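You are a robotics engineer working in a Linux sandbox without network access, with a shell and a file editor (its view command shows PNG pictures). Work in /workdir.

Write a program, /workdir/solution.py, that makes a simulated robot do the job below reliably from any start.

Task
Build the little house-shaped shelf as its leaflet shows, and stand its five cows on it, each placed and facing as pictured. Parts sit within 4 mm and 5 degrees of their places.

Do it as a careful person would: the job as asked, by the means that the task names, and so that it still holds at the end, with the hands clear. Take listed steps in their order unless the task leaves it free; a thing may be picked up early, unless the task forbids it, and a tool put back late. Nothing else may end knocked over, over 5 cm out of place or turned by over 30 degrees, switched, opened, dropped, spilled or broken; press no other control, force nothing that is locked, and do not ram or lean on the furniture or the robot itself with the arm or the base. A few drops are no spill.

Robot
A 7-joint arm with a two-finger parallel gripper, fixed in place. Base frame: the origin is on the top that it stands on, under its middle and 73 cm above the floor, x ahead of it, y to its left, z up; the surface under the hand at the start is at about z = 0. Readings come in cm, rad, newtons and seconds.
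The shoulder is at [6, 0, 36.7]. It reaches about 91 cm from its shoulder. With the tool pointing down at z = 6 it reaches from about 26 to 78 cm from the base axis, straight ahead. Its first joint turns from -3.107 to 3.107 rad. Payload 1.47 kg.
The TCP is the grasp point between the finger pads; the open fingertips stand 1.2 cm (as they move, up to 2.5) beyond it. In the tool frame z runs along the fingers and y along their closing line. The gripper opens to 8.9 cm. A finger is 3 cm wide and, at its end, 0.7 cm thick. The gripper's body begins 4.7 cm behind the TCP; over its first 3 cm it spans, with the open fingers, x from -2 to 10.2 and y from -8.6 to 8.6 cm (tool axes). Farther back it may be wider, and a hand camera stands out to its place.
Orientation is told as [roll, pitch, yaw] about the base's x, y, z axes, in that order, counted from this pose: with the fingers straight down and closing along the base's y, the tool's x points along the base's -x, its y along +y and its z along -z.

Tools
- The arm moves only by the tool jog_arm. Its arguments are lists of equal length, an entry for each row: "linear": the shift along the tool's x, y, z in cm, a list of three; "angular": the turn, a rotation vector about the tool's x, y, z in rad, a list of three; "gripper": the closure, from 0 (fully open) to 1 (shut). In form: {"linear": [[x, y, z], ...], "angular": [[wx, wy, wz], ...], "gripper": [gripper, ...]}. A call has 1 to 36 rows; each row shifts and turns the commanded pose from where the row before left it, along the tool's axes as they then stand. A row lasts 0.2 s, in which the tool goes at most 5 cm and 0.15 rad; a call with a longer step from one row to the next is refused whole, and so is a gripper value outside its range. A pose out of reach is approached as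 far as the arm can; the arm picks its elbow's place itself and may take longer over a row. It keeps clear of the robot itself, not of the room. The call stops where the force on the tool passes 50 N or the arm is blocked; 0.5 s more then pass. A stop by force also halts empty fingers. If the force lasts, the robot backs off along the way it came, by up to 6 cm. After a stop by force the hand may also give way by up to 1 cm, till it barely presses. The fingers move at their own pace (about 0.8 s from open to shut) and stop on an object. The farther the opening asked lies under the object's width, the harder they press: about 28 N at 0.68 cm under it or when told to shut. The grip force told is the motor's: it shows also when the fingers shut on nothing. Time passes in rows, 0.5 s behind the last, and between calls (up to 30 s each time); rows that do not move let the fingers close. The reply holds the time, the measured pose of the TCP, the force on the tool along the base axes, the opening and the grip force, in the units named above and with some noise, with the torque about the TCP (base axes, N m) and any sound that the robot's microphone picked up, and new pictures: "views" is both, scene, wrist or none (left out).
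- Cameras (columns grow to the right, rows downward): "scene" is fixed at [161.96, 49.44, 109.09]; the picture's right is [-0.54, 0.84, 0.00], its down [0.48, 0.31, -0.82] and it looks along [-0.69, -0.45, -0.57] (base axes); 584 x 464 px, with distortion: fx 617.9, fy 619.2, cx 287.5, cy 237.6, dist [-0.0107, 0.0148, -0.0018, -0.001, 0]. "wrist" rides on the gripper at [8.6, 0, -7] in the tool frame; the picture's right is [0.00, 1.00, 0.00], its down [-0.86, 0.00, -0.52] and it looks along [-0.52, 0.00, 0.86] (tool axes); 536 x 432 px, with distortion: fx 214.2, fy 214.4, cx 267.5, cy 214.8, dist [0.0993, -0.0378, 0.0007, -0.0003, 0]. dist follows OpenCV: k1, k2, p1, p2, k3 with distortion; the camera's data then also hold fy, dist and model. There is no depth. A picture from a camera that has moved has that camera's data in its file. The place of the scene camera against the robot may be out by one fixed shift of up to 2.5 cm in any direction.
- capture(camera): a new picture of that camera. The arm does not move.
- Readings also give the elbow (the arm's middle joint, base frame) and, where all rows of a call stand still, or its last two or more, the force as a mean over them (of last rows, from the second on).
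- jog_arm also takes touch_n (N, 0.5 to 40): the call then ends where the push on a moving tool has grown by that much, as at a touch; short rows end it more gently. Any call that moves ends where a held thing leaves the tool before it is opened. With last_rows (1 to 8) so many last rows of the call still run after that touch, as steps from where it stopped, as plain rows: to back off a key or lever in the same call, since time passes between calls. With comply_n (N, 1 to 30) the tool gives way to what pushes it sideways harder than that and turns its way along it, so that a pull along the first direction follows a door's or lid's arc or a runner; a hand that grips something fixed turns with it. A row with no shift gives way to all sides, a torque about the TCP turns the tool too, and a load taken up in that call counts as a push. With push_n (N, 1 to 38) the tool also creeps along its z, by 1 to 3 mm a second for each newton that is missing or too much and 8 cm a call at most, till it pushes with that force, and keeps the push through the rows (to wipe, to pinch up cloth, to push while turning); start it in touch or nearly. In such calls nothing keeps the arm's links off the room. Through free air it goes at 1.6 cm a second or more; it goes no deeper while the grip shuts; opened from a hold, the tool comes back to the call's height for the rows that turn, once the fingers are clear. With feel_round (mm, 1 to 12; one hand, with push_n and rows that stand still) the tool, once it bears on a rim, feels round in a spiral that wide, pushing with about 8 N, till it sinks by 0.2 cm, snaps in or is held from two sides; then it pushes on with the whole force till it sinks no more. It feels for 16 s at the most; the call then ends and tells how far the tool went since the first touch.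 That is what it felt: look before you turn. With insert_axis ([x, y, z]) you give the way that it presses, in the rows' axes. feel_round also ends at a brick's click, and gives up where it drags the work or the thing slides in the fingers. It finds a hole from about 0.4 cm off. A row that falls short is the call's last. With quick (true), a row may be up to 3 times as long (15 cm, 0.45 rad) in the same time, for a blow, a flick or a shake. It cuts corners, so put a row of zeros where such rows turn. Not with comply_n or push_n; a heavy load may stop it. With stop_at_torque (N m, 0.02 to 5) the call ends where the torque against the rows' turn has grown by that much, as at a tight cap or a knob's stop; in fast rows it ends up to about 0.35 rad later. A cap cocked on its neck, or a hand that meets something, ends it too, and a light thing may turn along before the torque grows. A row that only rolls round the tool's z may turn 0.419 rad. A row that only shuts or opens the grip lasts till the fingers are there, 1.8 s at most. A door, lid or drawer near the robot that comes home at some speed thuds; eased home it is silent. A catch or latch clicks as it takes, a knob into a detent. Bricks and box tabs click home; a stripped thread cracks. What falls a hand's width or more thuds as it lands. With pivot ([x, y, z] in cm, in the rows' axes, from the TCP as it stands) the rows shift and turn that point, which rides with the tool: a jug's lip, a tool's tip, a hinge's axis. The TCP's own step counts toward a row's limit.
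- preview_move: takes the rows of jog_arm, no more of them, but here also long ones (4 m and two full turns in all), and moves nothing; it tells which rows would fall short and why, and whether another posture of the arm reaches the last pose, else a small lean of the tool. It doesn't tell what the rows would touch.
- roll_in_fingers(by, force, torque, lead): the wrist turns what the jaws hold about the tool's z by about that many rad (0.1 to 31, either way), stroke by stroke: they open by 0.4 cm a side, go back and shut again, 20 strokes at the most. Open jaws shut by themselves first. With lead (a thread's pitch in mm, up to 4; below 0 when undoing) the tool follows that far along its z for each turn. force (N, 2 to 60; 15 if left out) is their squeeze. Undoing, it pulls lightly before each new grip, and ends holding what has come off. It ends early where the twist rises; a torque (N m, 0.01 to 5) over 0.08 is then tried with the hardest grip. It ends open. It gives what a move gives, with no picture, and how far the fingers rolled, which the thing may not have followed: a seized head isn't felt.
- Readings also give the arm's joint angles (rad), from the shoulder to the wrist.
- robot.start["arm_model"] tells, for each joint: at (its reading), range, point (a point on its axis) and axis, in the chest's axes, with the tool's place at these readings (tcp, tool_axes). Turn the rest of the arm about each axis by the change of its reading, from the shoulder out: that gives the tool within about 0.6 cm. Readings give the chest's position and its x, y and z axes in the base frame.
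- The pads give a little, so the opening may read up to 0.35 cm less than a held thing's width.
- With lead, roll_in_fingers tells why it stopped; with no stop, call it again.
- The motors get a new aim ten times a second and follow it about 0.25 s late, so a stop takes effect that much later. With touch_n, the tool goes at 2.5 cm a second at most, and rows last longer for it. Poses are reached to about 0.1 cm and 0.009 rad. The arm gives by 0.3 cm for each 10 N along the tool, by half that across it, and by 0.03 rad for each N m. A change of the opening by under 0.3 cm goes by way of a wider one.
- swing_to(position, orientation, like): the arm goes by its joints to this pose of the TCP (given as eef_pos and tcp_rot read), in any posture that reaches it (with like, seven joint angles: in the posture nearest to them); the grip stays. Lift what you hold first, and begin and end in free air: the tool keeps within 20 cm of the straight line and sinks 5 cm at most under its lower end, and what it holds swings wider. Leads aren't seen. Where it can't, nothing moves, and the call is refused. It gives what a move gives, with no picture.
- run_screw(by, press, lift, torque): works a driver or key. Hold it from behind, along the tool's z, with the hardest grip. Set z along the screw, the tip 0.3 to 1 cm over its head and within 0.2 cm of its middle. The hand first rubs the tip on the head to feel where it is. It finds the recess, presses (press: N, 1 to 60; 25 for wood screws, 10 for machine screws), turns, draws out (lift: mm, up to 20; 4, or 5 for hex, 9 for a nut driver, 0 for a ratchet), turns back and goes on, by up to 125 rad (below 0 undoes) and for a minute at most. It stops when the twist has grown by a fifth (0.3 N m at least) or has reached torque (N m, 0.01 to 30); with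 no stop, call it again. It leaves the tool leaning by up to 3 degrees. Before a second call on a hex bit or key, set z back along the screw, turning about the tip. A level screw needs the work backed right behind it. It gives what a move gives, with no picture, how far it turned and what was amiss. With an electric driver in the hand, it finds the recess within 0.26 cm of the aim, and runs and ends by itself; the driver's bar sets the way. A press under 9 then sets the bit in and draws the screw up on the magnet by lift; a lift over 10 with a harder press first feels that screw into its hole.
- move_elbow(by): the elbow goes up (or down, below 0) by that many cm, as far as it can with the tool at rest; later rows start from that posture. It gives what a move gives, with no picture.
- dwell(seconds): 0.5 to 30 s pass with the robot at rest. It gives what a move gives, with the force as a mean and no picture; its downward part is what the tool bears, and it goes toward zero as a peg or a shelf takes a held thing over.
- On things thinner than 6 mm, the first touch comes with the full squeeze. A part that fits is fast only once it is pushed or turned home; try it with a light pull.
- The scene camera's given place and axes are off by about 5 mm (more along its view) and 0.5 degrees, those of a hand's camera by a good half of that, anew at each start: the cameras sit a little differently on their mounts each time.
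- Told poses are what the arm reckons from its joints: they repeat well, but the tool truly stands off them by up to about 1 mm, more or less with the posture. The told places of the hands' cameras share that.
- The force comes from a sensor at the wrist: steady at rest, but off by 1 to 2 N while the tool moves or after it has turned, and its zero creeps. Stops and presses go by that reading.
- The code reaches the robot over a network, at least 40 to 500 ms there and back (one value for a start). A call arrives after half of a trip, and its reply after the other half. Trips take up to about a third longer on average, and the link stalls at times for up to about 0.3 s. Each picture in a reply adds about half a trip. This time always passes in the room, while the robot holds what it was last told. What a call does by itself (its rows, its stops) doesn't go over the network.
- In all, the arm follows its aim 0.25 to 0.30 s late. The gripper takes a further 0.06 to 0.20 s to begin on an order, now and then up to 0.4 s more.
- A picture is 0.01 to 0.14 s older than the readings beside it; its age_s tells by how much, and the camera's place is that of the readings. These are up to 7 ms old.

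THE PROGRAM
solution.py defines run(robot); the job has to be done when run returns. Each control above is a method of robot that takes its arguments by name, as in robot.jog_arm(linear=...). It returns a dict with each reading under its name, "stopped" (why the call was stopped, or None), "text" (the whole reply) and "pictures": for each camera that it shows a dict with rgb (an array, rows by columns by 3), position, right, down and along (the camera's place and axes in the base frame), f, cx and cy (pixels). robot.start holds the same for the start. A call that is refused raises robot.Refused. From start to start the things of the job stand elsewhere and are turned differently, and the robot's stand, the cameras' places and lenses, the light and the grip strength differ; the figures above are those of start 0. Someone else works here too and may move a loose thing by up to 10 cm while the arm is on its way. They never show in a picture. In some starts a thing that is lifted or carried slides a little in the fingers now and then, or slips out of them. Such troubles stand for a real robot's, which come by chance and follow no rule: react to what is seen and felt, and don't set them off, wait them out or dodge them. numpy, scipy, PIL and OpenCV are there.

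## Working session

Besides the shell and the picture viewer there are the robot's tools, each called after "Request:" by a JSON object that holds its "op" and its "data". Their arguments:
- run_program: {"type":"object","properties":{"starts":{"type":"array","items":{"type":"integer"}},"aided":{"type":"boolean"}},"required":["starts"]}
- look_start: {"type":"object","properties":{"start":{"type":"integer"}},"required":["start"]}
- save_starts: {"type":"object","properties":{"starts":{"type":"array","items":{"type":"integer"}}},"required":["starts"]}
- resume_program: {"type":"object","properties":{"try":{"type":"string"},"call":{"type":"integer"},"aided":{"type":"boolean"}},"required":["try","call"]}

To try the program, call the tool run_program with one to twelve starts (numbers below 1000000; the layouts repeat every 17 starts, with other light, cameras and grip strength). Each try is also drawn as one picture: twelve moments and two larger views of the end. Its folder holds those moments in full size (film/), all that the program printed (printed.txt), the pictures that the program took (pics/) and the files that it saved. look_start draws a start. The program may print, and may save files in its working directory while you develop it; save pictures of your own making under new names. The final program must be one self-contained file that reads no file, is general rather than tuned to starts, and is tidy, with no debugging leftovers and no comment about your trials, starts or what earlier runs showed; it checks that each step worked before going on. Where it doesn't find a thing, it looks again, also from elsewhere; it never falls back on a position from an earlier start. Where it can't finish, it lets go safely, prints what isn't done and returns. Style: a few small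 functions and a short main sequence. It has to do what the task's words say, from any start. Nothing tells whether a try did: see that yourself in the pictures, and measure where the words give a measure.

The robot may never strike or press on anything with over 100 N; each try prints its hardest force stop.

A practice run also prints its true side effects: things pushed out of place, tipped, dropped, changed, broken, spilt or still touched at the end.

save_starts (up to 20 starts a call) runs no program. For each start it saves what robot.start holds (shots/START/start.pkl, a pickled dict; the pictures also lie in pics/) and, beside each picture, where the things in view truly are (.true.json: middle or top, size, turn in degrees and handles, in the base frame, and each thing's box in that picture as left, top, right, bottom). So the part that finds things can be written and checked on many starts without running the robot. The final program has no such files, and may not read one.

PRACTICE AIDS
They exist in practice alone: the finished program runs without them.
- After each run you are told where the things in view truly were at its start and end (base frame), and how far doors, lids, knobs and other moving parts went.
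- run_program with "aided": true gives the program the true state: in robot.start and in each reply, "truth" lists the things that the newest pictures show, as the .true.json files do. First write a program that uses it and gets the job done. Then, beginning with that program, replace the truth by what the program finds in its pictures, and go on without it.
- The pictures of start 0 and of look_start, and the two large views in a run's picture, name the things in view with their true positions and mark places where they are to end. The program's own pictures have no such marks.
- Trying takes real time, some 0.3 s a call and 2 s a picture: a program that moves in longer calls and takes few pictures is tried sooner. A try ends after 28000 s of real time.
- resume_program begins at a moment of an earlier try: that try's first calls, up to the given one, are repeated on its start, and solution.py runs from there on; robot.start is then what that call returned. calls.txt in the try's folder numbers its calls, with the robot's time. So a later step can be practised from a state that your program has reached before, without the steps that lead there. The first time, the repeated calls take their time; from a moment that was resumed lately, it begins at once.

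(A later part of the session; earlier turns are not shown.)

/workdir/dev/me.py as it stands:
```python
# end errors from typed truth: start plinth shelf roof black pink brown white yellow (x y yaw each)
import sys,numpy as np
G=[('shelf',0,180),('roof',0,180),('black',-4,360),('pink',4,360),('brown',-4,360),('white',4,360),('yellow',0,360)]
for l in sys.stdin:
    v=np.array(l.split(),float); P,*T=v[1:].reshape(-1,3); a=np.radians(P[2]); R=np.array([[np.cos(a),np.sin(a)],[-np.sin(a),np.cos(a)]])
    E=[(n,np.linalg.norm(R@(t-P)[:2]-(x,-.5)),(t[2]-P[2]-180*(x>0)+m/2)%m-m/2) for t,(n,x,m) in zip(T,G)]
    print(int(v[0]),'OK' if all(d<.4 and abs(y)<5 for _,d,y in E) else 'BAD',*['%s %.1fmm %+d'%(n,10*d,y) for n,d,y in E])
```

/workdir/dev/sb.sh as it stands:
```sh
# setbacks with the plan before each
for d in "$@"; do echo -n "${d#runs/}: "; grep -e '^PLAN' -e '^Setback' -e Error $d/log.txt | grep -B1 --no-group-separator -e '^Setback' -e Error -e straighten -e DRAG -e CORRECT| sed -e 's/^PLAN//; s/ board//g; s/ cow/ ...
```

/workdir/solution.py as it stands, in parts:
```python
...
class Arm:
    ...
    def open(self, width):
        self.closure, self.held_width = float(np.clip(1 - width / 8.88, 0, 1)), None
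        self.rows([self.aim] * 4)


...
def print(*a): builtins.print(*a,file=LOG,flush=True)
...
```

Request:
{"op": "run_program", "data": {"starts": [135,136,138,140,142,143,144,145,146,150,151,156]}}

```text
start 135: the program ran to its end; ended at 1305 s after 648 calls; force stops 0; side effects: none; picture: runs/026_start135/film.png
truly, at the start (base frame, cm): green plinth middle [45.5, -25.5, 1.1], turned -180.0 degrees; grooved side board middle [76.4, -14.2, 1.7], turned 112.0 degrees; grooved side board middle [68.0, -17.6, 1.7], turned 112.0 degrees; pointed back slat middle [23.0, -18.2, 1.3], turned -171.0 degrees; pointed back slat middle [16.4, -19.3, 1.3], turned -171.0 degrees; pointed back slat middle [9.8, -20.4, 1.3], turned -171.0 degrees; sliding shelf board middle [50.3, -9.1, 0.5], turned -85.0 degrees; slotted top board middle [75.9, -33.5, 0.5], turned 173.0 degrees; gable roof middle [15.5, -36.2, 5.6], turned -3.0 degrees; little black cow middle [69.8, -42.6, 2.4], turned 110.0 degrees; little pink cow middle [60.1, -35.6, 2.4], turned 78.0 degrees; little brown cow middle [36.9, -40.9, 2.4], turned 136.0 degrees; little white cow middle [38.6, -34.6, 2.4], turned 8.0 degrees; little yellow cow middle [47.7, -40.7, 2.4], turned -136.0 degrees; cow shelf leaflet middle [43.1, -56.2, 13.3], turned 180.0 degrees; pine batten frame middle [72.1, -15.7, 0.5], turned -158.0 degrees
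truly, at the end (base frame, cm): green plinth middle [45.5, -25.5, 1.1], turned -180.0 degrees; grooved side board middle [36.7, -25.0, 9.4], turned 0.0 degrees; grooved side board middle [54.3, -25.0, 9.4], turned -180.0 degrees; pointed back slat middle [50.7, -28.4, 9.3], turned 0.0 degrees; pointed back slat middle [40.4, -28.5, 9.3], turned 0.0 degrees; pointed back slat middle [45.6, -28.5, 9.3], turned 0.0 degrees; sliding shelf board middle [45.5, -25.0, 9.1], turned 180.0 degrees; slotted top board middle [45.5, -25.0, 16.5], turned 0.0 degrees; gable roof middle [45.6, -25.0, 22.6], turned -180.0 degrees; little black cow middle [49.6, -25.1, 4.6], turned -179.0 degrees; little pink cow middle [41.6, -24.9, 4.6], turned 3.0 degrees; little brown cow middle [49.6, -25.0, 12.0], turned -179.0 degrees; little white cow middle [41.7, -24.9, 12.0], turned 1.0 degrees; little yellow cow middle [45.5, -25.1, 19.4], turned -180.0 degrees; pine batten frame middle [16.0, -19.0, 0.5], turned -171.0 degrees

start 136: the program ran to its end; ended at 1483 s after 727 calls; force stops 0; side effects: none; picture: runs/026_start136/film.png
truly, at the start (base frame, cm): green plinth middle [35.0, -32.1, 1.1], turned -176.0 degrees; grooved side board middle [65.0, -19.9, 1.7], turned 108.0 degrees; grooved side board middle [56.4, -22.6, 1.7], turned 108.0 degrees; pointed back slat middle [16.3, -21.3, 1.3], turned -157.0 degrees; pointed back slat middle [10.1, -23.9, 1.3], turned -157.0 degrees; pointed back slat middle [3.9, -26.5, 1.3], turned -157.0 degrees; sliding shelf board middle [41.1, -13.5, 0.5], turned 135.0 degrees; slotted top board middle [65.2, -46.3, 0.5], turned 46.0 degrees; gable roof middle [7.1, -43.2, 5.6], turned -170.0 degrees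; little black cow middle [51.0, -39.6, 2.4], turned -162.0 degrees; little pink cow middle [50.0, -46.3, 2.4], turned 62.0 degrees; little brown cow middle [28.4, -41.9, 2.4], turned 98.0 degrees; little white cow middle [27.0, -16.3, 2.4], turned -102.0 degrees; little yellow cow middle [38.5, -41.6, 2.4], turned 15.0 degrees; pine batten frame middle [10.0, -23.6, 0.5], turned -157.0 degrees; cow shelf leaflet middle [32.9, -60.8, 13.3], turned 180.0 degrees
truly, at the end (base frame, cm): green plinth middle [34.9, -32.1, 1.1], turned -176.0 degrees; grooved side board middle [26.1, -32.2, 9.4], turned 4.0 degrees; grooved side board middle [43.7, -31.1, 9.4], turned -177.0 degrees; pointed back slat middle [35.1, -35.1, 9.3], turned 4.0 degrees; pointed back slat middle [40.3, -34.8, 9.3], turned 4.0 degrees; pointed back slat middle [29.9, -35.4, 9.3], turned 4.0 degrees; sliding shelf board middle [34.9, -31.7, 9.1], turned -177.0 degrees; slotted top board middle [34.9, -31.7, 16.5], turned 3.0 degrees; gable roof middle [34.9, -31.6, 22.6], turned -177.0 degrees; little black cow middle [38.8, -31.5, 4.6], turned -178.0 degrees; little pink cow middle [31.1, -31.9, 4.6], turned 3.0 degrees; little brown cow middle [38.9, -31.7, 12.0], turned -176.0 degrees; little white cow middle [30.9, -32.1, 12.0], turned 4.0 degrees; little yellow cow middle [34.8, -31.8, 19.4], turned -177.0 degrees; pine batten frame middle [60.7, -21.1, 0.5], turned -162.0 degrees; pine batten frame middle [10.2, -23.4, 0.5], turned -157.0 degrees

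start 138: the program ran to its end; ended at 1291 s after 636 calls; force stops 0; side effects: none; picture: runs/026_start138/film.png
truly, at the start (base frame, cm): green plinth middle [40.3, -26.5, 1.1], turned -171.0 degrees; grooved side board middle [70.5, -13.6, 1.7], turned 90.0 degrees; grooved side board middle [61.5, -13.7, 1.7], turned 90.0 degrees; pointed back slat middle [20.8, -24.7, 1.3], turned 169.0 degrees; pointed back slat middle [14.2, -23.4, 1.3], turned 169.0 degrees; pointed back slat middle [7.6, -22.2, 1.3], turned 169.0 degrees; sliding shelf board middle [35.5, -3.8, 0.5], turned -149.0 degrees; slotted top board middle [73.0, -38.7, 0.5], turned 133.0 degrees; gable roof middle [11.6, -39.0, 5.6], turned 179.0 degrees; little black cow middle [35.0, -38.2, 2.4], turned 90.0 degrees; little pink cow middle [60.6, -27.8, 2.4], turned 86.0 degrees; little brown cow middle [27.9, -38.9, 2.4], turned 90.0 degrees; little white cow middle [39.7, -39.3, 2.4], turned -91.0 degrees; little yellow cow middle [48.8, -37.2, 2.4], turned 82.0 degrees; cow shelf leaflet middle [40.1, -54.5, 13.3], turned -180.0 degrees; pine batten frame middle [14.2, -23.1, 0.5], turned 169.0 degrees
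truly, at the end (base frame, cm): green plinth middle [40.3, -26.6, 1.1], turned -171.0 degrees; grooved side board middle [31.5, -27.5, 9.4], turned 9.0 degrees; grooved side board middle [48.9, -24.7, 9.4], turned -171.0 degrees; pointed back slat middle [45.9, -28.6, 9.3], turned 9.0 degrees; pointed back slat middle [40.8, -29.5, 9.3], turned 9.0 degrees; pointed back slat middle [35.7, -30.5, 9.3], turned 9.0 degrees; sliding shelf board middle [40.3, -26.1, 9.1], turned -171.0 degrees; slotted top board middle [40.2, -26.1, 16.5], turned -171.0 degrees; gable roof middle [40.2, -26.1, 22.6], turned 9.0 degrees; little black cow middle [44.2, -25.5, 4.6], turned -171.0 degrees; little pink cow middle [36.3, -26.6, 4.6], turned 11.0 degrees; little brown cow middle [44.3, -25.5, 12.0], turned -171.0 degrees; little white cow middle [36.5, -26.7, 12.0], turned 8.0 degrees; little yellow cow middle [40.1, -26.2, 19.4], turned -170.0 degrees; pine batten frame middle [66.0, -13.5, 0.5], turned -180.0 degrees; pine batten frame middle [14.7, -23.2, 0.5], turned 169.0 degrees

start 140: the program ran to its end; ended at 1191 s after 575 calls; force stops 0; side effects: none; picture: runs/026_start140/film.png
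truly, at the start (base frame, cm): green plinth middle [49.0, -25.3, 1.1], turned -178.0 degrees; grooved side board middle [81.9, -17.7, 1.7], turned 84.0 degrees; grooved side board middle [73.0, -16.8, 1.7], turned 84.0 degrees; pointed back slat middle [31.1, -24.4, 1.3], turned 174.0 degrees; pointed back slat middle [24.4, -23.7, 1.3], turned 174.0 degrees; pointed back slat middle [17.7, -23.1, 1.3], turned 174.0 degrees; sliding shelf board middle [42.1, -5.7, 0.5], turned 31.0 degrees; slotted top board middle [78.0, -34.3, 0.5], turned 177.0 degrees; gable roof middle [18.9, -48.6, 5.6], turned 90.0 degrees; little black cow middle [45.7, -34.8, 2.4], turned 91.0 degrees; little pink cow middle [64.1, -36.5, 2.4], turned 94.0 degrees; little brown cow middle [59.1, -13.2, 2.4], turned -13.0 degrees; little white cow middle [55.2, -37.6, 2.4], turned 91.0 degrees; little yellow cow middle [39.1, -37.4, 2.4], turned -174.0 degrees; pine batten frame middle [24.4, -23.4, 0.5], turned 174.0 degrees; cow shelf leaflet middle [55.7, -52.0, 13.3], turned -179.0 degrees
truly, at the end (base frame, cm): green plinth middle [49.0, -25.3, 1.1], turned -178.0 degrees; grooved side board middle [40.2, -25.2, 9.4], turned 2.0 degrees; grooved side board middle [57.8, -24.6, 9.4], turned -178.0 degrees; pointed back slat middle [43.9, -28.5, 9.3], turned 2.0 degrees; pointed back slat middle [54.3, -28.1, 9.3], turned 2.0 degrees; pointed back slat middle [49.1, -28.3, 9.3], turned 2.0 degrees; sliding shelf board middle [49.0, -25.0, 9.1], turned 2.0 degrees; slotted top board middle [49.0, -24.9, 16.5], turned -178.0 degrees; gable roof middle [49.0, -24.9, 22.6], turned 2.0 degrees; little black cow middle [53.0, -24.7, 4.6], turned -177.0 degrees; little pink cow middle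 [45.1, -25.0, 4.6], turned 1.0 degrees; little brown cow middle [52.9, -24.7, 12.0], turned -179.0 degrees; little white cow middle [45.1, -25.1, 12.0], turned 1.0 degrees; little yellow cow middle [49.0, -25.0, 19.4], turned -178.0 degrees; pine batten frame middle [77.4, -17.0, 0.5], turned 174.0 degrees; pine batten frame middle [25.0, -23.4, 0.5], turned 174.0 degrees

start 142: the program ran to its end; ended at 1461 s after 636 calls; force stops 0; side effects: none; picture: runs/026_start142/film.png
truly, at the start (base frame, cm): green plinth middle [34.9, -27.7, 1.1], turned 176.0 degrees; grooved side board middle [64.2, -22.9, 1.7], turned 82.0 degrees; grooved side board middle [55.3, -21.6, 1.7], turned 82.0 degrees; pointed back slat middle [17.4, -22.0, 1.3], turned 177.0 degrees; pointed back slat middle [10.7, -21.6, 1.3], turned 177.0 degrees; pointed back slat middle [4.0, -21.2, 1.3], turned 177.0 degrees; sliding shelf board middle [32.3, -11.4, 0.5], turned 151.0 degrees; slotted top board middle [65.0, -40.8, 0.5], turned 180.0 degrees; gable roof middle [8.5, -42.5, 5.6], turned -180.0 degrees; little black cow middle [63.9, -55.3, 2.4], turned -4.0 degrees; little pink cow middle [46.2, -37.8, 2.4], turned 99.0 degrees; little brown cow middle [2.5, -49.4, 2.4], turned -151.0 degrees; little white cow middle [31.4, -41.4, 2.4], turned 6.0 degrees; little yellow cow middle [45.7, -44.8, 2.4], turned 147.0 degrees; pine batten frame middle [10.7, -21.3, 0.5], turned 177.0 degrees; cow shelf leaflet middle [34.0, -61.1, 13.3], turned -178.0 degrees
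truly, at the end (base frame, cm): green plinth middle [34.9, -27.7, 1.1], turned 176.0 degrees; grooved side board middle [26.1, -26.7, 9.4], turned -4.0 degrees; grooved side board middle [43.7, -27.8, 9.4], turned 176.0 degrees; pointed back slat middle [29.5, -30.4, 9.3], turned -4.0 degrees; pointed back slat middle [34.7, -30.7, 9.3], turned -4.0 degrees; pointed back slat middle [39.9, -31.0, 9.3], turned -4.0 degrees; sliding shelf board middle [34.9, -27.3, 9.1], turned 176.0 degrees; slotted top board middle [34.9, -27.3, 16.5], turned 176.0 degrees; gable roof middle [34.9, -27.3, 22.6], turned -4.0 degrees; little black cow middle [38.9, -27.6, 4.6], turned 176.0 degrees; little pink cow middle [31.0, -26.9, 4.6], turned -3.0 degrees; little brown cow middle [38.9, -27.3, 12.0], turned 175.0 degrees; little white cow middle [31.0, -27.1, 12.0], turned -4.0 degrees; little yellow cow middle [34.9, -27.2, 19.4], turned 176.0 degrees; pine batten frame middle [59.8, -22.1, 0.5], turned 172.0 degrees; pine batten frame middle [10.7, -21.3, 0.5], turned 177.0 degrees

start 143: the program ran to its end; ended at 1860 s after 829 calls; force stops 0; side effects: none; picture: runs/026_start143/film.png
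truly, at the start (base frame, cm): green plinth middle [28.6, -31.0, 1.1], turned -94.0 degrees; grooved side board middle [26.6, -4.1, 1.7], turned 174.0 degrees; grooved side board middle [25.7, -13.1, 1.7], turned 174.0 degrees; pointed back slat middle [28.4, -49.5, 1.3], turned -106.0 degrees; pointed back slat middle [26.5, -56.0, 1.3], turned -106.0 degrees; pointed back slat middle [24.6, -62.4, 1.3], turned -106.0 degrees; sliding shelf board middle [12.7, -32.0, 0.5], turned 74.0 degrees; slotted top board middle [42.3, -6.0, 0.5], turned -94.0 degrees; gable roof middle [42.6, -60.5, 5.6], turned -89.0 degrees; little black cow middle [40.4, -32.4, 2.4], turned 36.0 degrees; little pink cow middle [40.1, -20.7, 2.4], turned 8.0 degrees; little brown cow middle [54.2, -55.2, 2.4], turned 57.0 degrees; little white cow middle [50.7, 0.5, 2.4], turned -62.0 degrees; little yellow cow middle [21.8, 8.4, 2.4], turned -170.0 degrees; cow shelf leaflet middle [58.1, -29.1, 13.3], turned -90.0 degrees; pine batten frame middle [26.0, -8.6, 0.5], turned -96.0 degrees
truly, at the end (base frame, cm): green plinth middle [28.7, -30.9, 1.1], turned -94.0 degrees; grooved side board middle [28.9, -22.1, 9.4], turned -94.0 degrees; grooved side board middle [27.6, -39.7, 9.4], turned 86.0 degrees; pointed back slat middle [32.0, -26.0, 9.3], turned 86.0 degrees; pointed back slat middle [31.2, -36.4, 9.3], turned 85.0 degrees; pointed back slat middle [31.6, -31.2, 9.3], turned 86.0 degrees; sliding shelf board middle [28.2, -31.0, 9.1], turned -94.0 degrees; slotted top board middle [28.2, -30.9, 16.5], turned 86.0 degrees; gable roof middle [28.2, -30.9, 22.6], turned -94.0 degrees; little black cow middle [28.5, -27.0, 4.6], turned -93.0 degrees; little pink cow middle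 [27.9, -34.7, 4.6], turned 86.0 degrees; little brown cow middle [28.6, -27.0, 12.0], turned -94.0 degrees; little white cow middle [28.0, -34.8, 12.0], turned 87.0 degrees; little yellow cow middle [28.3, -31.0, 19.4], turned -94.0 degrees; pine batten frame middle [26.0, -56.2, 0.5], turned -106.0 degrees; pine batten frame middle [25.9, -8.6, 0.5], turned -96.0 degrees

start 144: the program ran to its end; ended at 1403 s after 691 calls; force stops 0; side effects: none; picture: runs/026_start144/film.png
truly, at the start (base frame, cm): green plinth middle [37.1, -28.4, 1.1], turned 173.0 degrees; grooved side board middle [67.2, -28.2, 1.7], turned 104.0 degrees; grooved side board middle [58.4, -30.4, 1.7], turned 104.0 degrees; pointed back slat middle [17.7, -26.8, 1.3], turned -180.0 degrees; pointed back slat middle [11.0, -26.8, 1.3], turned -180.0 degrees; pointed back slat middle [4.3, -26.8, 1.3], turned -180.0 degrees; sliding shelf board middle [41.3, -14.0, 0.5], turned 155.0 degrees; slotted top board middle [64.6, -45.0, 0.5], turned 1.0 degrees; gable roof middle [5.8, -40.7, 5.6], turned 179.0 degrees; little black cow middle [27.7, -43.5, 2.4], turned 107.0 degrees; little pink cow middle [49.7, -41.8, 2.4], turned 104.0 degrees; little brown cow middle [8.2, -48.9, 2.4], turned 133.0 degrees; little white cow middle [20.1, -14.6, 2.4], turned -3.0 degrees; little yellow cow middle [37.1, -44.8, 2.4], turned 101.0 degrees; cow shelf leaflet middle [34.8, -60.9, 13.3], turned -180.0 degrees; pine batten frame middle [11.0, -26.5, 0.5], turned -180.0 degrees
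truly, at the end (base frame, cm): green plinth middle [37.1, -28.5, 1.1], turned 173.0 degrees; grooved side board middle [28.4, -26.9, 9.4], turned -7.0 degrees; grooved side board middle [45.8, -29.0, 9.4], turned 173.0 degrees; pointed back slat middle [41.8, -32.0, 9.3], turned -7.0 degrees; pointed back slat middle [31.5, -30.8, 9.3], turned -7.0 degrees; pointed back slat middle [36.7, -31.4, 9.3], turned -7.0 degrees; sliding shelf board middle [37.1, -28.0, 9.1], turned 173.0 degrees; slotted top board middle [37.1, -28.0, 16.5], turned -7.0 degrees; gable roof middle [37.2, -28.0, 22.6], turned -7.0 degrees; little black cow middle [41.1, -28.3, 4.6], turned 176.0 degrees; little pink cow middle [33.3, -27.4, 4.6], turned -3.0 degrees; little brown cow middle [41.1, -28.4, 12.0], turned 173.0 degrees; little white cow middle [33.3, -27.3, 12.0], turned -5.0 degrees; little yellow cow middle [37.1, -28.0, 19.4], turned 173.0 degrees; pine batten frame middle [10.5, -26.4, 0.5], turned -180.0 degrees

start 145: the program ran to its end; ended at 1621 s after 707 calls; force stops 0; side effects: none; picture: runs/026_start145/film.png
truly, at the start (base frame, cm): green plinth middle [31.1, -39.4, 1.1], turned -91.0 degrees; grooved side board middle [26.1, -7.8, 1.7], turned 180.0 degrees; grooved side board middle [26.1, -16.8, 1.7], turned 180.0 degrees; pointed back slat middle [19.9, -58.9, 1.3], turned -108.0 degrees; pointed back slat middle [17.8, -65.3, 1.3], turned -108.0 degrees; pointed back slat middle [15.7, -71.6, 1.3], turned -108.0 degrees; sliding shelf board middle [19.9, -41.5, 0.5], turned -92.0 degrees; slotted top board middle [46.6, -9.1, 0.5], turned 89.0 degrees; gable roof middle [42.9, -72.6, 5.6], turned 105.0 degrees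; little black cow middle [39.8, -46.9, 2.4], turned -106.0 degrees; little pink cow middle [36.0, -24.0, 2.4], turned -162.0 degrees; little brown cow middle [38.5, -56.2, 2.4], turned -14.0 degrees; little white cow middle [44.9, -38.4, 2.4], turned 75.0 degrees; little yellow cow middle [11.4, -31.4, 2.4], turned -124.0 degrees; pine batten frame middle [17.5, -65.2, 0.5], turned -108.0 degrees; pine batten frame middle [25.9, -12.3, 0.5], turned -90.0 degrees
truly, at the end (base frame, cm): green plinth middle [31.1, -39.5, 1.1], turned -91.0 degrees; grooved side board middle [30.5, -48.3, 9.4], turned 89.0 degrees; grooved side board middle [30.7, -30.7, 9.4], turned -90.0 degrees; pointed back slat middle [34.1, -34.3, 9.3], turned 89.0 degrees; pointed back slat middle [34.0, -44.7, 9.3], turned 89.0 degrees; pointed back slat middle [34.1, -39.5, 9.3], turned 89.0 degrees; sliding shelf board middle [30.7, -39.5, 9.1], turned -91.0 degrees; slotted top board middle [30.6, -39.5, 16.5], turned 90.0 degrees; gable roof middle [30.6, -39.5, 22.6], turned 89.0 degrees; little black cow middle [30.5, -35.7, 4.6], turned -87.0 degrees; little pink cow middle [30.5, -43.5, 4.6], turned 90.0 degrees; little brown cow middle [30.7, -35.6, 12.0], turned -92.0 degrees; little white cow middle [30.7, -43.4, 12.0], turned 88.0 degrees; little yellow cow middle [30.7, -39.5, 19.4], turned -91.0 degrees; pine batten frame middle [17.5, -65.2, 0.5], turned -108.0 degrees

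start 146: the program ran to its end; ended at 1262 s after 639 calls; force stops 0; side effects: none; picture: runs/026_start146/film.png
truly, at the start (base frame, cm): green plinth middle [39.0, -24.0, 1.1], turned 177.0 degrees; grooved side board middle [69.8, -17.1, 1.7], turned 101.0 degrees; grooved side board middle [61.0, -18.9, 1.7], turned 101.0 degrees; pointed back slat middle [22.8, -21.8, 1.3], turned -180.0 degrees; pointed back slat middle [16.1, -21.8, 1.3], turned -180.0 degrees; pointed back slat middle [9.4, -21.8, 1.3], turned -180.0 degrees; sliding shelf board middle [38.9, -4.2, 0.5], turned -81.0 degrees; slotted top board middle [72.8, -35.1, 0.5], turned -171.0 degrees; gable roof middle [5.6, -38.4, 5.6], turned 1.0 degrees; little black cow middle [29.1, -10.5, 2.4], turned -163.0 degrees; little pink cow middle [67.8, -49.4, 2.4], turned 120.0 degrees; little brown cow middle [25.5, -39.9, 2.4], turned -72.0 degrees; little white cow middle [35.4, -37.5, 2.4], turned 175.0 degrees; little yellow cow middle [55.4, -38.0, 2.4], turned 109.0 degrees; pine batten frame middle [65.3, -17.8, 0.5], turned -169.0 degrees; cow shelf leaflet middle [40.4, -55.9, 13.3], turned 179.0 degrees
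truly, at the end (base frame, cm): green plinth middle [39.0, -24.0, 1.1], turned 177.0 degrees; grooved side board middle [30.2, -23.1, 9.4], turned -3.0 degrees; grooved side board middle [47.8, -24.0, 9.4], turned 177.0 degrees; pointed back slat middle [33.6, -26.7, 9.3], turned -3.0 degrees; pointed back slat middle [44.0, -27.2, 9.3], turned -3.0 degrees; pointed back slat middle [38.8, -27.0, 9.3], turned -3.0 degrees; sliding shelf board middle [39.0, -23.7, 9.1], turned 177.0 degrees; slotted top board middle [39.0, -23.6, 16.5], turned -3.0 degrees; gable roof middle [39.0, -23.6, 22.6], turned -3.0 degrees; little black cow middle [43.1, -23.8, 4.6], turned 179.0 degrees; little pink cow middle [35.0, -23.3, 4.6], turned -1.0 degrees; little brown cow middle [42.9, -23.7, 12.0], turned 177.0 degrees; little white cow middle [35.1, -23.3, 12.0], turned -2.0 degrees; little yellow cow middle [39.0, -23.8, 19.4], turned 177.0 degrees; pine batten frame middle [16.1, -21.5, 0.5], turned -180.0 degrees

start 150: the program ran to its end; ended at 1413 s after 627 calls; force stops 0; side effects: none; picture: runs/026_start150/film.png
truly, at the start (base frame, cm): green plinth middle [38.8, -24.5, 1.1], turned -176.0 degrees; grooved side board middle [72.0, -20.8, 1.7], turned 76.0 degrees; grooved side board middle [63.3, -18.6, 1.7], turned 76.0 degrees; pointed back slat middle [18.6, -21.6, 1.3], turned -159.0 degrees; pointed back slat middle [12.3, -24.0, 1.3], turned -159.0 degrees; pointed back slat middle [6.0, -26.4, 1.3], turned -159.0 degrees; sliding shelf board middle [43.8, -11.8, 0.5], turned -160.0 degrees; slotted top board middle [66.3, -36.2, 0.5], turned 171.0 degrees; gable roof middle [12.2, -39.9, 5.6], turned 180.0 degrees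; little black cow middle [28.0, -35.1, 2.4], turned 78.0 degrees; little pink cow middle [51.2, -39.2, 2.4], turned 98.0 degrees; little brown cow middle [29.5, -11.5, 2.4], turned 93.0 degrees; little white cow middle [37.4, -37.9, 2.4], turned 136.0 degrees; little yellow cow middle [44.2, -35.7, 2.4], turned 74.0 degrees; cow shelf leaflet middle [38.2, -56.2, 13.3], turned 180.0 degrees; pine batten frame middle [67.7, -19.5, 0.5], turned 166.0 degrees
truly, at the end (base frame, cm): green plinth middle [38.8, -24.5, 1.1], turned -176.0 degrees; grooved side board middle [30.0, -24.6, 9.4], turned 4.0 degrees; grooved side board middle [47.6, -23.5, 9.4], turned -177.0 degrees; pointed back slat middle [44.2, -27.1, 9.3], turned 4.0 degrees; pointed back slat middle [33.8, -27.8, 9.3], turned 4.0 degrees; pointed back slat middle [39.0, -27.5, 9.3], turned 4.0 degrees; sliding shelf board middle [38.8, -24.0, 9.1], turned 3.0 degrees; slotted top board middle [38.8, -24.1, 16.5], turned 3.0 degrees; gable roof middle [38.8, -24.0, 22.6], turned -177.0 degrees; little black cow middle [42.8, -23.9, 4.6], turned -176.0 degrees; little pink cow middle [34.9, -24.2, 4.6], turned 4.0 degrees; little brown cow middle [42.8, -23.8, 12.0], turned -176.0 degrees; little white cow middle [34.9, -24.3, 12.0], turned 3.0 degrees; little yellow cow middle [38.8, -24.0, 19.4], turned -177.0 degrees

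start 151: the program ran to its end; ended at 1346 s after 642 calls; force stops 0; side effects: none; picture: runs/026_start151/film.png
truly, at the start (base frame, cm): green plinth middle [54.0, -32.4, 1.1], turned 175.0 degrees; grooved side board middle [82.3, -16.8, 1.7], turned 60.0 degrees; grooved side board middle [74.5, -12.3, 1.7], turned 60.0 degrees; pointed back slat middle [34.6, -20.9, 1.3], turned -178.0 degrees; pointed back slat middle [27.9, -21.1, 1.3], turned -178.0 degrees; pointed back slat middle [21.2, -21.3, 1.3], turned -178.0 degrees; sliding shelf board middle [57.6, -10.2, 0.5], turned 52.0 degrees; slotted top board middle [75.7, -43.5, 0.5], turned -175.0 degrees; gable roof middle [27.0, -41.8, 5.6], turned 174.0 degrees; little black cow middle [21.1, -52.1, 2.4], turned -102.0 degrees; little pink cow middle [84.1, -30.3, 2.4], turned 107.0 degrees; little brown cow middle [46.8, -45.0, 2.4], turned -26.0 degrees; little white cow middle [56.0, -44.6, 2.4], turned 97.0 degrees; little yellow cow middle [60.9, -42.4, 2.4], turned 95.0 degrees; pine batten frame middle [27.9, -20.8, 0.5], turned -178.0 degrees; cow shelf leaflet middle [54.2, -60.5, 13.3], turned -179.0 degrees
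truly, at the end (base frame, cm): green plinth middle [54.0, -32.4, 1.1], turned 175.0 degrees; grooved side board middle [45.3, -31.2, 9.4], turned -5.0 degrees; grooved side board middle [62.8, -32.6, 9.4], turned 176.0 degrees; pointed back slat middle [48.6, -34.9, 9.3], turned -5.0 degrees; pointed back slat middle [59.0, -35.8, 9.3], turned -5.0 degrees; pointed back slat middle [53.8, -35.3, 9.3], turned -5.0 degrees; sliding shelf board middle [54.1, -32.0, 9.1], turned -5.0 degrees; slotted top board middle [54.0, -31.9, 16.5], turned 176.0 degrees; gable roof middle [54.1, -31.9, 22.6], turned 176.0 degrees; little black cow middle [57.9, -32.2, 4.6], turned 176.0 degrees; little pink cow middle [50.1, -31.4, 4.6], turned -2.0 degrees; little brown cow middle [58.1, -32.2, 12.0], turned 176.0 degrees; little white cow middle [50.1, -31.5, 12.0], turned -7.0 degrees; little yellow cow middle [54.1, -31.9, 19.4], turned 176.0 degrees; pine batten frame middle [79.1, -14.3, 0.5], turned 152.0 degrees; pine batten frame middle [27.5, -20.8, 0.5], turned -178.0 degrees

start 156: the program ran to its end; ended at 1735 s after 696 calls; force stops 0; side effects: none; picture: runs/026_start156/film.png
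truly, at the start (base frame, cm): green plinth middle [44.6, -27.3, 1.1], turned -177.0 degrees; grooved side board middle [77.6, -17.1, 1.7], turned 103.0 degrees; grooved side board middle [68.8, -19.2, 1.7], turned 103.0 degrees; pointed back slat middle [25.3, -17.7, 1.3], turned -178.0 degrees; pointed back slat middle [18.6, -18.0, 1.3], turned -178.0 degrees; pointed back slat middle [11.9, -18.2, 1.3], turned -178.0 degrees; sliding shelf board middle [55.8, -6.7, 0.5], turned 88.0 degrees; slotted top board middle [74.9, -36.4, 0.5], turned -180.0 degrees; gable roof middle [20.7, -37.4, 5.6], turned -179.0 degrees; little black cow middle [38.1, -3.8, 2.4], turned -32.0 degrees; little pink cow middle [70.6, -45.5, 2.4], turned -150.0 degrees; little brown cow middle [36.5, -17.6, 2.4], turned -145.0 degrees; little white cow middle [37.3, -38.7, 2.4], turned 110.0 degrees; little yellow cow middle [46.3, -39.2, 2.4], turned 1.0 degrees; pine batten frame middle [18.6, -17.7, 0.5], turned -178.0 degrees
truly, at the end (base frame, cm): green plinth middle [44.7, -27.3, 1.1], turned -177.0 degrees; grooved side board middle [35.8, -27.3, 9.4], turned 3.0 degrees; grooved side board middle [53.4, -26.3, 9.4], turned -177.0 degrees; pointed back slat middle [50.0, -30.0, 9.3], turned 3.0 degrees; pointed back slat middle [39.7, -30.6, 9.3], turned 3.0 degrees; pointed back slat middle [44.8, -30.3, 9.3], turned 3.0 degrees; sliding shelf board middle [44.7, -26.9, 9.1], turned 3.0 degrees; slotted top board middle [44.7, -26.8, 16.5], turned 3.0 degrees; gable roof middle [44.7, -26.8, 22.6], turned -177.0 degrees; little black cow middle [48.5, -26.7, 4.6], turned -175.0 degrees; little pink cow middle [40.6, -27.0, 4.6], turned 4.0 degrees; little brown cow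 middle [48.4, -26.7, 12.0], turned -176.0 degrees; little white cow middle [40.7, -27.2, 12.0], turned 5.0 degrees; little yellow cow middle [44.6, -26.9, 19.4], turned -177.0 degrees; pine batten frame middle [18.2, -17.7, 0.5], turned -178.0 degrees
```

```bash
cd /workdir; W=700 sh dev/sb.sh runs/026_*; python dev/me.py <<E
135 45.5 -25.5 -180 45.5 -25.0 180 45.6 -25.0 -180 49.6 -25.1 -179 41.6 -24.9 3 49.6 -25.0 -179 41.7 -24.9 1 45.5 -25.1 -180
136 34.9 -32.1 -176 34.9 -31.7 -177 34.9 -31.6 -177 38.8 -31.5 -178 31.1 -31.9 3 38.9 -31.7 -176 30.9 -32.1 4 34.8 -31.8 -177
138 40.3 -26.6 -171 40.3 -26.1 -171 40.2 -26.1 9 44.2 -25.5 -171 36.3 -26.6 11 44.3 -25.5 -171 36.5 -26.7 8 40.1 -26.2 -170
140 49.0 -25.3 -178 49.0 -25.0 2 49.0 -24.9 2 53.0 -24.7 -177 45.1 -25.0 1 52.9 -24.7 -179 45.1 -25.1 1 49.0 -25.0 -178
142 34.9 -27.7 176 34.9 -27.3 176 34.9 -27.3 -4 38.9 -27.6 176 31.0 -26.9 -3 38.9 -27.3 175 31.0 -27.1 -4 34.9 -27.2 176
143 28.7 -30.9 -94 28.2 -31.0 -94 28.2 -30.9 -94 28.5 -27.0 -93 27.9 -34.7 86 28.6 -27.0 -94 28.0 -34.8 87 28.3 -31.0 -94
144 37.1 -28.5 173 37.1 -28.0 173 37.2 -28.0 -7 41.1 -28.3 176 33.3 -27.4 -3 41.1 -28.4 173 33.3 -27.3 -5 37.1 -28.0 173
145 31.1 -39.5 -91 30.7 -39.5 -91 30.6 -39.5 89 30.5 -35.7 -87 30.5 -43.5 90 30.7 -35.6 -92 30.7 -43.4 88 30.7 -39.5 -91
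146 39.0 -24.0 177 39.0 -23.7 177 39.0 -23.6 -3 43.1 -23.8 179 35.0 -23.3 -1 42.9 -23.7 177 35.1 -23.3 -2 39.0 -23.8 177
150 38.8 -24.5 -176 38.8 -24.0 3 38.8 -24.0 -177 42.8 -23.9 -176 34.9 -24.2 4 42.8 -23.8 -176 34.9 -24.3 3 38.8 -24.0 -177
151 54.0 -32.4 175 54.1 -32.0 -5 54.1 -31.9 176 57.9 -32.2 176 50.1 -31.4 -2 58.1 -32.2 176 50.1 -31.5 -7 54.1 -31.9 176
156 44.7 -27.3 -177 44.7 -26.9 3 44.7 -26.8 -177 48.5 -26.7 -175 40.6 -27.0 4 48.4 -26.7 -176 40.7 -27.2 5 44.6 -26.9 -177
E
```

```text
026_start135: #207 shelf:6 g1|!part slipped out of the fingers|

026_start136: #298 slat:9 g24 P|!slat is not where it was|#339 straighten|#350 straighten|#373 slat:9 g0|#424 straighten|#435 straighten|#435 brown:12 g0 P|#472 straighten|#510 white:13 g4|#551 top:5 DRAG P|

026_start138: #328 slat:8 g0|#390 straighten|#531 yellow:10 g0|!yellow is not where it was|

026_start140: #25 side:3 g3|#56 side:4 DRAG P|#311 slat:9 g0|#364 straighten|

026_start142: #318 slat:9 g0|#404 straighten|#428 brown:12 g5|!brown is not where it was|

026_start143: #29 side:3 g0|!part slipped out of the fingers|#139 black:14 g4|!part slipped out of the fingers|#164 black:14 DRAG P|#664 yellow:10 g13 P|2x !arm falls short|#700 yellow:10 g2|#740 yellow:10 g0 CORRECT|

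026_start144: #382 slat:9 g0|#443 straighten|#504 white:13 g4|!white is not where it was|#535 white:13 g4|#570 ACCEPT CORRECT|

026_start145: #125 black:14 g4|#164 ACCEPT CORRECT|#386 slat:8 g1|#466 straighten|#477 straighten|#477 brown:12 g0 P|#513 straighten|

026_start146: #162 pink:11 g26 P|!pink is not where it was|#182 pink:11 DRAG P|#354 slat:9 g1|#406 straighten|#406 brown:12 g8|#449 straighten|#449 white:13 g4|#495 straighten|#536 yellow:10 g0|#568 yellow:10 g0 CORRECT|

026_start150: #350 slat:7 g8|#400 straighten|#411 straighten|#422 straighten|

026_start151: #107 black:14 g4|#137 pink:11 DRAG P|#333 slat:9 g2|#388 straighten|#399 straighten|#410 straighten|

026_start156: #381 slat:9 g0|#435 straighten|#517 white:13 g4|!white is not where it was|

135 OK shelf 0.0mm +0 roof 1.0mm +0 black 1.4mm +1 pink 1.4mm +3 brown 1.0mm +1 white 2.2mm +1 yellow 1.0mm +0
136 OK shelf 1.0mm -1 roof 0.3mm -1 black 1.9mm -2 pink 2.3mm -1 brown 3.8mm +0 white 2.2mm +0 yellow 2.1mm -1
138 OK shelf 0.8mm +0 roof 0.2mm +0 black 0.3mm +0 pink 1.4mm +2 brown 1.3mm +0 white 2.3mm -1 yellow 1.5mm +1
140 OK shelf 2.0mm +0 roof 1.0mm +0 black 0.4mm +1 pink 1.3mm -1 brown 0.9mm -1 white 2.0mm -1 yellow 2.0mm +0
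142 OK shelf 1.0mm +0 roof 1.0mm +0 black 1.2mm +0 pink 0.6mm +1 brown 1.8mm -1 white 1.9mm +0 yellow 0.3mm +0
143 OK shelf 1.3mm +0 roof 0.3mm +0 black 1.3mm +1 pink 1.6mm +0 brown 1.7mm +0 white 1.0mm +1 yellow 1.7mm +0
144 OK shelf 0.6mm +0 roof 0.4mm +0 black 1.9mm +3 pink 1.6mm +4 brown 1.0mm +0 white 2.4mm +2 yellow 0.6mm +0
145 OK shelf 1.0mm +0 roof 0.1mm +0 black 2.7mm +4 pink 0.3mm +1 brown 1.1mm -1 white 1.9mm -1 yellow 1.0mm +0
146 OK shelf 2.0mm +0 roof 1.0mm +0 black 1.2mm +2 pink 0.3mm +2 brown 1.2mm +0 white 0.7mm +1 yellow 3.0mm +0
150 OK shelf 0.3mm -1 roof 0.3mm -1 black 1.8mm +0 pink 1.5mm +0 brown 0.9mm +0 white 1.3mm -1 yellow 0.3mm -1
151 OK shelf 1.1mm +0 roof 0.6mm +1 black 1.4mm +1 pink 1.6mm +3 brown 0.9mm +1 white 0.7mm -2 yellow 0.6mm +1
156 OK shelf 1.0mm +0 roof 0.3mm +0 black 2.0mm +2 pink 0.8mm +1 brown 2.9mm +1 white 1.9mm +2 yellow 1.2mm +0
```

```bash
cd /workdir; cp solution.py dev/sol_026.py; cat > /tmp/cb.py <<'E'
import glob,re,numpy as np,collections
G=collections.defaultdict(list)
num=lambda s:[float(x) for x in re.findall(r'-?\d+\.\d+',s)]
for f in sorted(glob.glob('runs/02[2356]_*/log.txt')):
    L=open(f).read().split('\n'); cur=None; rec={}
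    for l in L:
        m=re.match(r'PLAN#(\d+) (\w+) cow\s*: \d+ (g\d+) (.*)',l)
        if m: cur=(m[2],m[3],m[4][:12])
        m=re.match(r'\s+verify#\d+ (\w+)\s+\d+ q(\S+) v\S+ (.*)',l)
        if m and cur and cur[0][:4]==m[1][:4]:
            v=num(m[3]); r=[f[13:-8],v[0],v[1],v[5],[]]; G[cur].append(r); rec[m[1][:4]]=r
        m=re.match(r'\s+stock#\d+ (\w+)\s+\d+ q(\S+) v\S+ (.*)',l)
        if m and m[1][:4] in rec: v=num(m[3]); rec[m[1][:4]][4].append([v[0],v[1],v[5]])
np.set_printoptions(precision=2,suppress=True)
for k,v in sorted(G.items()):
    a=np.array([r[1:4] for r in v]); s=np.array([r[4][-1] for r in v if r[4]] or [[0,0,0]])
    print(k,len(v),'mean',a.mean(0),'sd',a.std(0),'| last stock',s.mean(0),s.std(0))
E
python /tmp/cb.py; grep -E "(verify|stock).* brown" runs/026_start136/log.txt runs/025_start139/log.txt | cut -d/ -f2- | cut -c1-110; grep -E "stock.* shelf" runs/026_start136/log.txt | cut -c1-100
```

```text
('black', 'g4', 'home') 47 mean [ 0.   -0.03  0.51] sd [0.08 0.09 1.32] | last stock [-0.   -0.11  0.47] [0.08 0.08 1.37]
('brown', 'g5', 'home') 44 mean [-0.01 -0.03  0.13] sd [0.11 0.1  0.97] | last stock [-0.04 -0.04 -0.26] [0.11 0.12 1.1 ]
('brown', 'g8', 'home') 1 mean [ 0.07 -0.14  0.  ] sd [0. 0. 0.] | last stock [ 0.07 -0.12 -1.2 ] [0. 0. 0.]
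('pink', 'g4', 'home') 46 mean [ 0.03 -0.08 -0.03] sd [0.08 0.07 1.13] | last stock [ 0.04 -0.11  1.8 ] [0.07 0.07 1.23]
('white', 'g4', 'home') 45 mean [-0.04 -0.04 -1.14] sd [0.09 0.11 1.2 ] | last stock [ 0.   -0.05 -1.24] [0.1  0.12 1.42]
('yellow', 'g0', 'CORRECT') 2 mean [0.01 0.07 0.1 ] sd [0.04 0.02 0.6 ] | last stock [0.01 0.09 0.05] [0.03 0.06 1.15]
('yellow', 'g0', 'home') 37 mean [-0.05  0.01  0.26] sd [0.09 0.07 0.45] | last stock [-0.03 -0.   -1.03] [0.08 0.06 1.17]
('yellow', 'g1', 'home') 2 mean [-0.07  0.    0.1 ] sd [0.04 0.03 0.1 ] | last stock [-0.07  0.07 -0.95] [0.04 0.06 0.85]
('yellow', 'g2', 'home') 2 mean [-0.14 -0.04  3.1 ] sd [0.18 0.01 1.7 ] | last stock [ 0.05 -0.06 -1.5 ] [0. 0. 0.]
('yellow', 'g4', 'home') 3 mean [-0.02  0.    0.13] sd [0.04 0.01 0.88] | last stock [-0.03  0.   -0.97] [0.08 0.04 0.45]
026_start136/log.txt:  verify#505 brown 12 q0.91 v0.85 (-0.08 0.20 0.01)(-0.0 0.5 -0.3)
026_start136/log.txt:  stock#510 brown 12 q0.83 v0.99 (-0.09 0.19 -0.01)(0.0 0.1 0.9)
026_start136/log.txt:  stock#551 brown 12 q0.81 v0.98 (-0.09 0.22 -0.02)(0.0 0.3 0.7)
026_start136/log.txt:  stock#580 brown 12 q0.87 v0.99 (-0.10 0.19 0.01)(-0.0 0.4 0.8)
026_start136/log.txt:  stock#624 brown 12 q0.74 v0.58 (-0.07 0.21 0.04)(0.0 0.2 -0.4)
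026_start136/log.txt:  stock#649 brown 12 q0.83 v0.91 (-0.07 0.21 0.03)(0.0 0.2 0.1)
026_start136/log.txt:  stock#688 brown 12 q0.88 v0.91 (-0.08 0.24 -0.00)(0.1 0.2 -0.4)
026_start136/log.txt:  stock#722 brown 12 q0.82 v1.00 (-0.08 0.19 0.04)(0.2 0.2 -0.9)
025_start139/log.txt:  verify#503 brown 12 q0.85 v0.95 (0.04 0.13 0.04)(0.1 0.5 -1.3)
025_start139/log.txt:  stock#507 brown 12 q0.88 v1.00 (0.04 0.10 0.01)(-0.1 0.6 -0.3)
025_start139/log.txt:  stock#529 brown 12 q0.84 v1.00 (0.03 0.12 -0.00)(-0.1 0.5 -0.7)
025_start139/log.txt:  stock#567 brown 12 q0.88 v1.00 (0.03 0.12 0.01)(-0.0 0.6 -0.9)
025_start139/log.txt:  stock#601 brown 12 q0.81 v0.65 (0.05 0.11 0.03)(-0.1 0.2 -2.1)
025_start139/log.txt:  stock#637 brown 12 q0.84 v0.92 (0.07 0.09 0.03)(0.0 0.5 -0.8)
025_start139/log.txt:  stock#680 brown 12 q0.84 v0.93 (0.06 0.10 0.05)(-0.0 0.5 -1.2)
  stock#327 shelf 6 q0.98 v0.34 (-0.00 0.08 0.02)(0.1 0.0 0.0)
  stock#413 shelf 6 q0.97 v0.34 (-0.00 0.08 0.04)(0.2 0.0 -0.0)
  stock#461 shelf 6 q0.98 v0.34 (-0.00 0.05 0.06)(0.4 -0.0 -0.2)
  stock#510 shelf 6 q0.97 v0.23 (-0.00 0.10 0.02)(0.1 -0.1 -0.2)
  stock#551 shelf 6 q0.90 v0.13 (-0.00 0.11 0.01)(0.1 -0.1 -0.1)
  stock#580 shelf 6 q0.94 v0.13 (-0.00 0.10 0.03)(0.2 -0.1 -0.2)
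  stock#624 shelf 6 q0.90 v0.13 (-0.00 0.10 0.03)(0.2 -0.1 -0.2)
  stock#649 shelf 6 q0.94 v0.13 (-0.00 0.09 0.03)(0.2 0.0 -0.1)
  stock#688 shelf 6 q0.91 v0.13 (-0.00 0.10 0.02)(0.1 -0.0 -0.1)
  stock#722 shelf 6 q0.96 v0.40 (0.00 0.04 -0.01)(1.2 -0.0 -0.0)
```

```bash
cd /workdir && cat > dev/ends.txt <<E
025 120 35.3 -31.3 178 35.4 -30.8 179 35.4 -30.8 178 39.5 -30.9 179 31.4 -30.6 -1 39.2 -31.0 179 31.4 -30.7 -3 35.3 -30.9 178
025 122 44.7 -27.4 -177 44.7 -26.9 -177 44.7 -26.9 3 48.6 -26.7 -176 40.8 -26.9 5 48.6 -26.8 -176 40.7 -27.2 2 44.7 -26.9 -177
025 124 40.8 -29.1 -175 40.8 -28.8 -175 40.8 -28.6 5 44.6 -28.2 -173 36.8 -28.8 4 44.7 -28.2 -176 37.0 -29.0 4 40.6 -28.7 -175
025 126 28.7 -31.0 -94 28.2 -30.9 -94 28.2 -30.9 86 28.6 -26.9 -94 27.8 -34.9 86 28.7 -26.8 -92 28.0 -34.8 86 28.4 -30.9 -94
025 128 31.1 -39.4 -91 30.7 -39.5 -91 30.6 -39.5 -91 30.7 -35.5 -90 30.4 -43.5 92 30.7 -35.4 -89 30.5 -43.5 90 30.7 -39.6 -90
025 130 40.2 29.3 10 40.3 28.8 10 40.2 28.8 -170 36.4 28.1 13 44.2 29.6 -170 36.2 28.2 10 44.1 29.5 -170 40.3 28.9 10
025 131 49.1 -31.9 179 49.0 -31.4 -1 49.1 -31.4 180 53.1 -31.3 -178 45.0 -31.4 -2 53.2 -31.4 180 45.0 -31.3 1 49.1 -31.5 178
025 132 41.6 -6.3 -134 41.3 -6.0 -135 41.3 -6.0 46 44.0 -3.2 -133 38.5 -8.8 47 44.0 -3.0 -133 38.7 -8.8 44 41.2 -6.1 -134
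025 139 44.7 -27.3 -177 44.6 -26.9 -177 44.7 -26.9 -177 48.6 -26.7 -177 40.7 -27.2 4 48.6 -26.9 -177 40.7 -27.2 2 44.6 -27.0 -177
025 147 40.2 29.3 10 40.3 28.8 9 40.3 28.8 -170 36.3 28.2 9 44.2 29.4 -170 36.3 28.0 11 44.4 29.5 -169 40.4 28.9 10
026 135 45.5 -25.5 -180 45.5 -25.0 180 45.6 -25.0 -180 49.6 -25.1 -179 41.6 -24.9 3 49.6 -25.0 -179 41.7 -24.9 1 45.5 -25.1 -180
026 136 34.9 -32.1 -176 34.9 -31.7 -177 34.9 -31.6 -177 38.8 -31.5 -178 31.1 -31.9 3 38.9 -31.7 -176 30.9 -32.1 4 34.8 -31.8 -177
026 138 40.3 -26.6 -171 40.3 -26.1 -171 40.2 -26.1 9 44.2 -25.5 -171 36.3 -26.6 11 44.3 -25.5 -171 36.5 -26.7 8 40.1 -26.2 -170
026 140 49.0 -25.3 -178 49.0 -25.0 2 49.0 -24.9 2 53.0 -24.7 -177 45.1 -25.0 1 52.9 -24.7 -179 45.1 -25.1 1 49.0 -25.0 -178
026 142 34.9 -27.7 176 34.9 -27.3 176 34.9 -27.3 -4 38.9 -27.6 176 31.0 -26.9 -3 38.9 -27.3 175 31.0 -27.1 -4 34.9 -27.2 176
026 143 28.7 -30.9 -94 28.2 -31.0 -94 28.2 -30.9 -94 28.5 -27.0 -93 27.9 -34.7 86 28.6 -27.0 -94 28.0 -34.8 87 28.3 -31.0 -94
026 144 37.1 -28.5 173 37.1 -28.0 173 37.2 -28.0 -7 41.1 -28.3 176 33.3 -27.4 -3 41.1 -28.4 173 33.3 -27.3 -5 37.1 -28.0 173
026 145 31.1 -39.5 -91 30.7 -39.5 -91 30.6 -39.5 89 30.5 -35.7 -87 30.5 -43.5 90 30.7 -35.6 -92 30.7 -43.4 88 30.7 -39.5 -91
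026 146 39.0 -24.0 177 39.0 -23.7 177 39.0 -23.6 -3 43.1 -23.8 179 35.0 -23.3 -1 42.9 -23.7 177 35.1 -23.3 -2 39.0 -23.8 177
026 150 38.8 -24.5 -176 38.8 -24.0 3 38.8 -24.0 -177 42.8 -23.9 -176 34.9 -24.2 4 42.8 -23.8 -176 34.9 -24.3 3 38.8 -24.0 -177
026 151 54.0 -32.4 175 54.1 -32.0 -5 54.1 -31.9 176 57.9 -32.2 176 50.1 -31.4 -2 58.1 -32.2 176 50.1 -31.5 -7 54.1 -31.9 176
026 156 44.7 -27.3 -177 44.7 -26.9 3 44.7 -26.8 -177 48.5 -26.7 -175 40.6 -27.0 4 48.4 -26.7 -176 40.7 -27.2 5 44.6 -26.9 -177
E
cat > dev/cb.py <<'E'
import numpy as np,re
np.set_printoptions(precision=2,suppress=True)
num=lambda s:[float(x) for x in re.findall(r'-?\d+\.\d+',s)]
T={n:[] for n in('black','pink','brown','white','yello')}
w=lambda a,m=360:(a+m/2)%m-m/2
for l in open('dev/ends.txt'):
    r,s,*v=l.split(); v=np.array(v,float).reshape(-1,3)
    yaw=v[0,2]+np.mean([0,0,w(v[1,2]-v[0,2],180),w(v[2,2]-v[0,2],180)]); c,si=np.cos(np.radians(yaw)),np.sin(np.radians(yaw)); R=np.array([[c,-si],[si,c]])
    o=(v[0,:2]+R@(0,-.5)+v[2,:2])/2
    try: L=open(f'runs/{r}_start{s}/log.txt').read()
    except OSError: L=''
    for n,p,x,a in zip(T,v[3:],(-4,4,-4,4,0),(0,180,0,180,0)):
        d=(R.T@(p[:2]-o)-(x,0))*(1 if a==0 else -1)
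        m=re.findall(r'verify#\d+ '+n+r'.*? v\S+ (.*)',L); m=num(m[-1]) if m else [np.nan]*6
        T[n].append([*d,w(p[2]-yaw-a),m[0],m[1],m[5]])
for n,a in T.items():
    a=np.array(a); e=a[:,3:]-a[:,:3]; print(n,'true',a[:,:3].mean(0),a[:,:3].std(0),'max %.2f'%np.hypot(*a[:,:2].T).max(),' measured-true',np.nanmean(e,0),np.nanstd(e,0))
E
python dev/cb.py; grep -n "verify" dev/hook.py | cut -c1-300
```

```text
black true [0.04 0.01 1.12] [0.09 0.09 1.29] max 0.27  measured-true [-0.05 -0.06 -0.48] [0.04 0.05 0.57]
pink true [0.04 0.05 0.99] [0.08 0.09 1.39] max 0.24  measured-true [-0.03 -0.12 -1.12] [0.14 0.14 0.43]
brown true [0.02 0.03 0.4 ] [0.1  0.13 0.87] max 0.34  measured-true [-0.03 -0.07 -0.25] [0.06 0.04 0.71]
white true [ 0.06 -0.05 -0.01] [0.09 0.11 1.22] max 0.26  measured-true [-0.12  0.   -0.99] [0.18 0.2  0.41]
yello true [0.06 0.09 0.03] [0.06 0.07 0.47] max 0.25  measured-true [-0.07 -0.07  0.15] [0.04 0.04 0.44]
40:wrap(Bench,'inspect',lambda m,b,p,v:print('  %s#%d'%('verify' if p.home is None else 'stock',b.arm.robot.n),p.kind.name[:5],b.parts.index(p),'q%.2f v%.2f'%m[1:3],show(inv(b.plinth.place)@m.place,inv(b.plinth.place)@p.place)))
```

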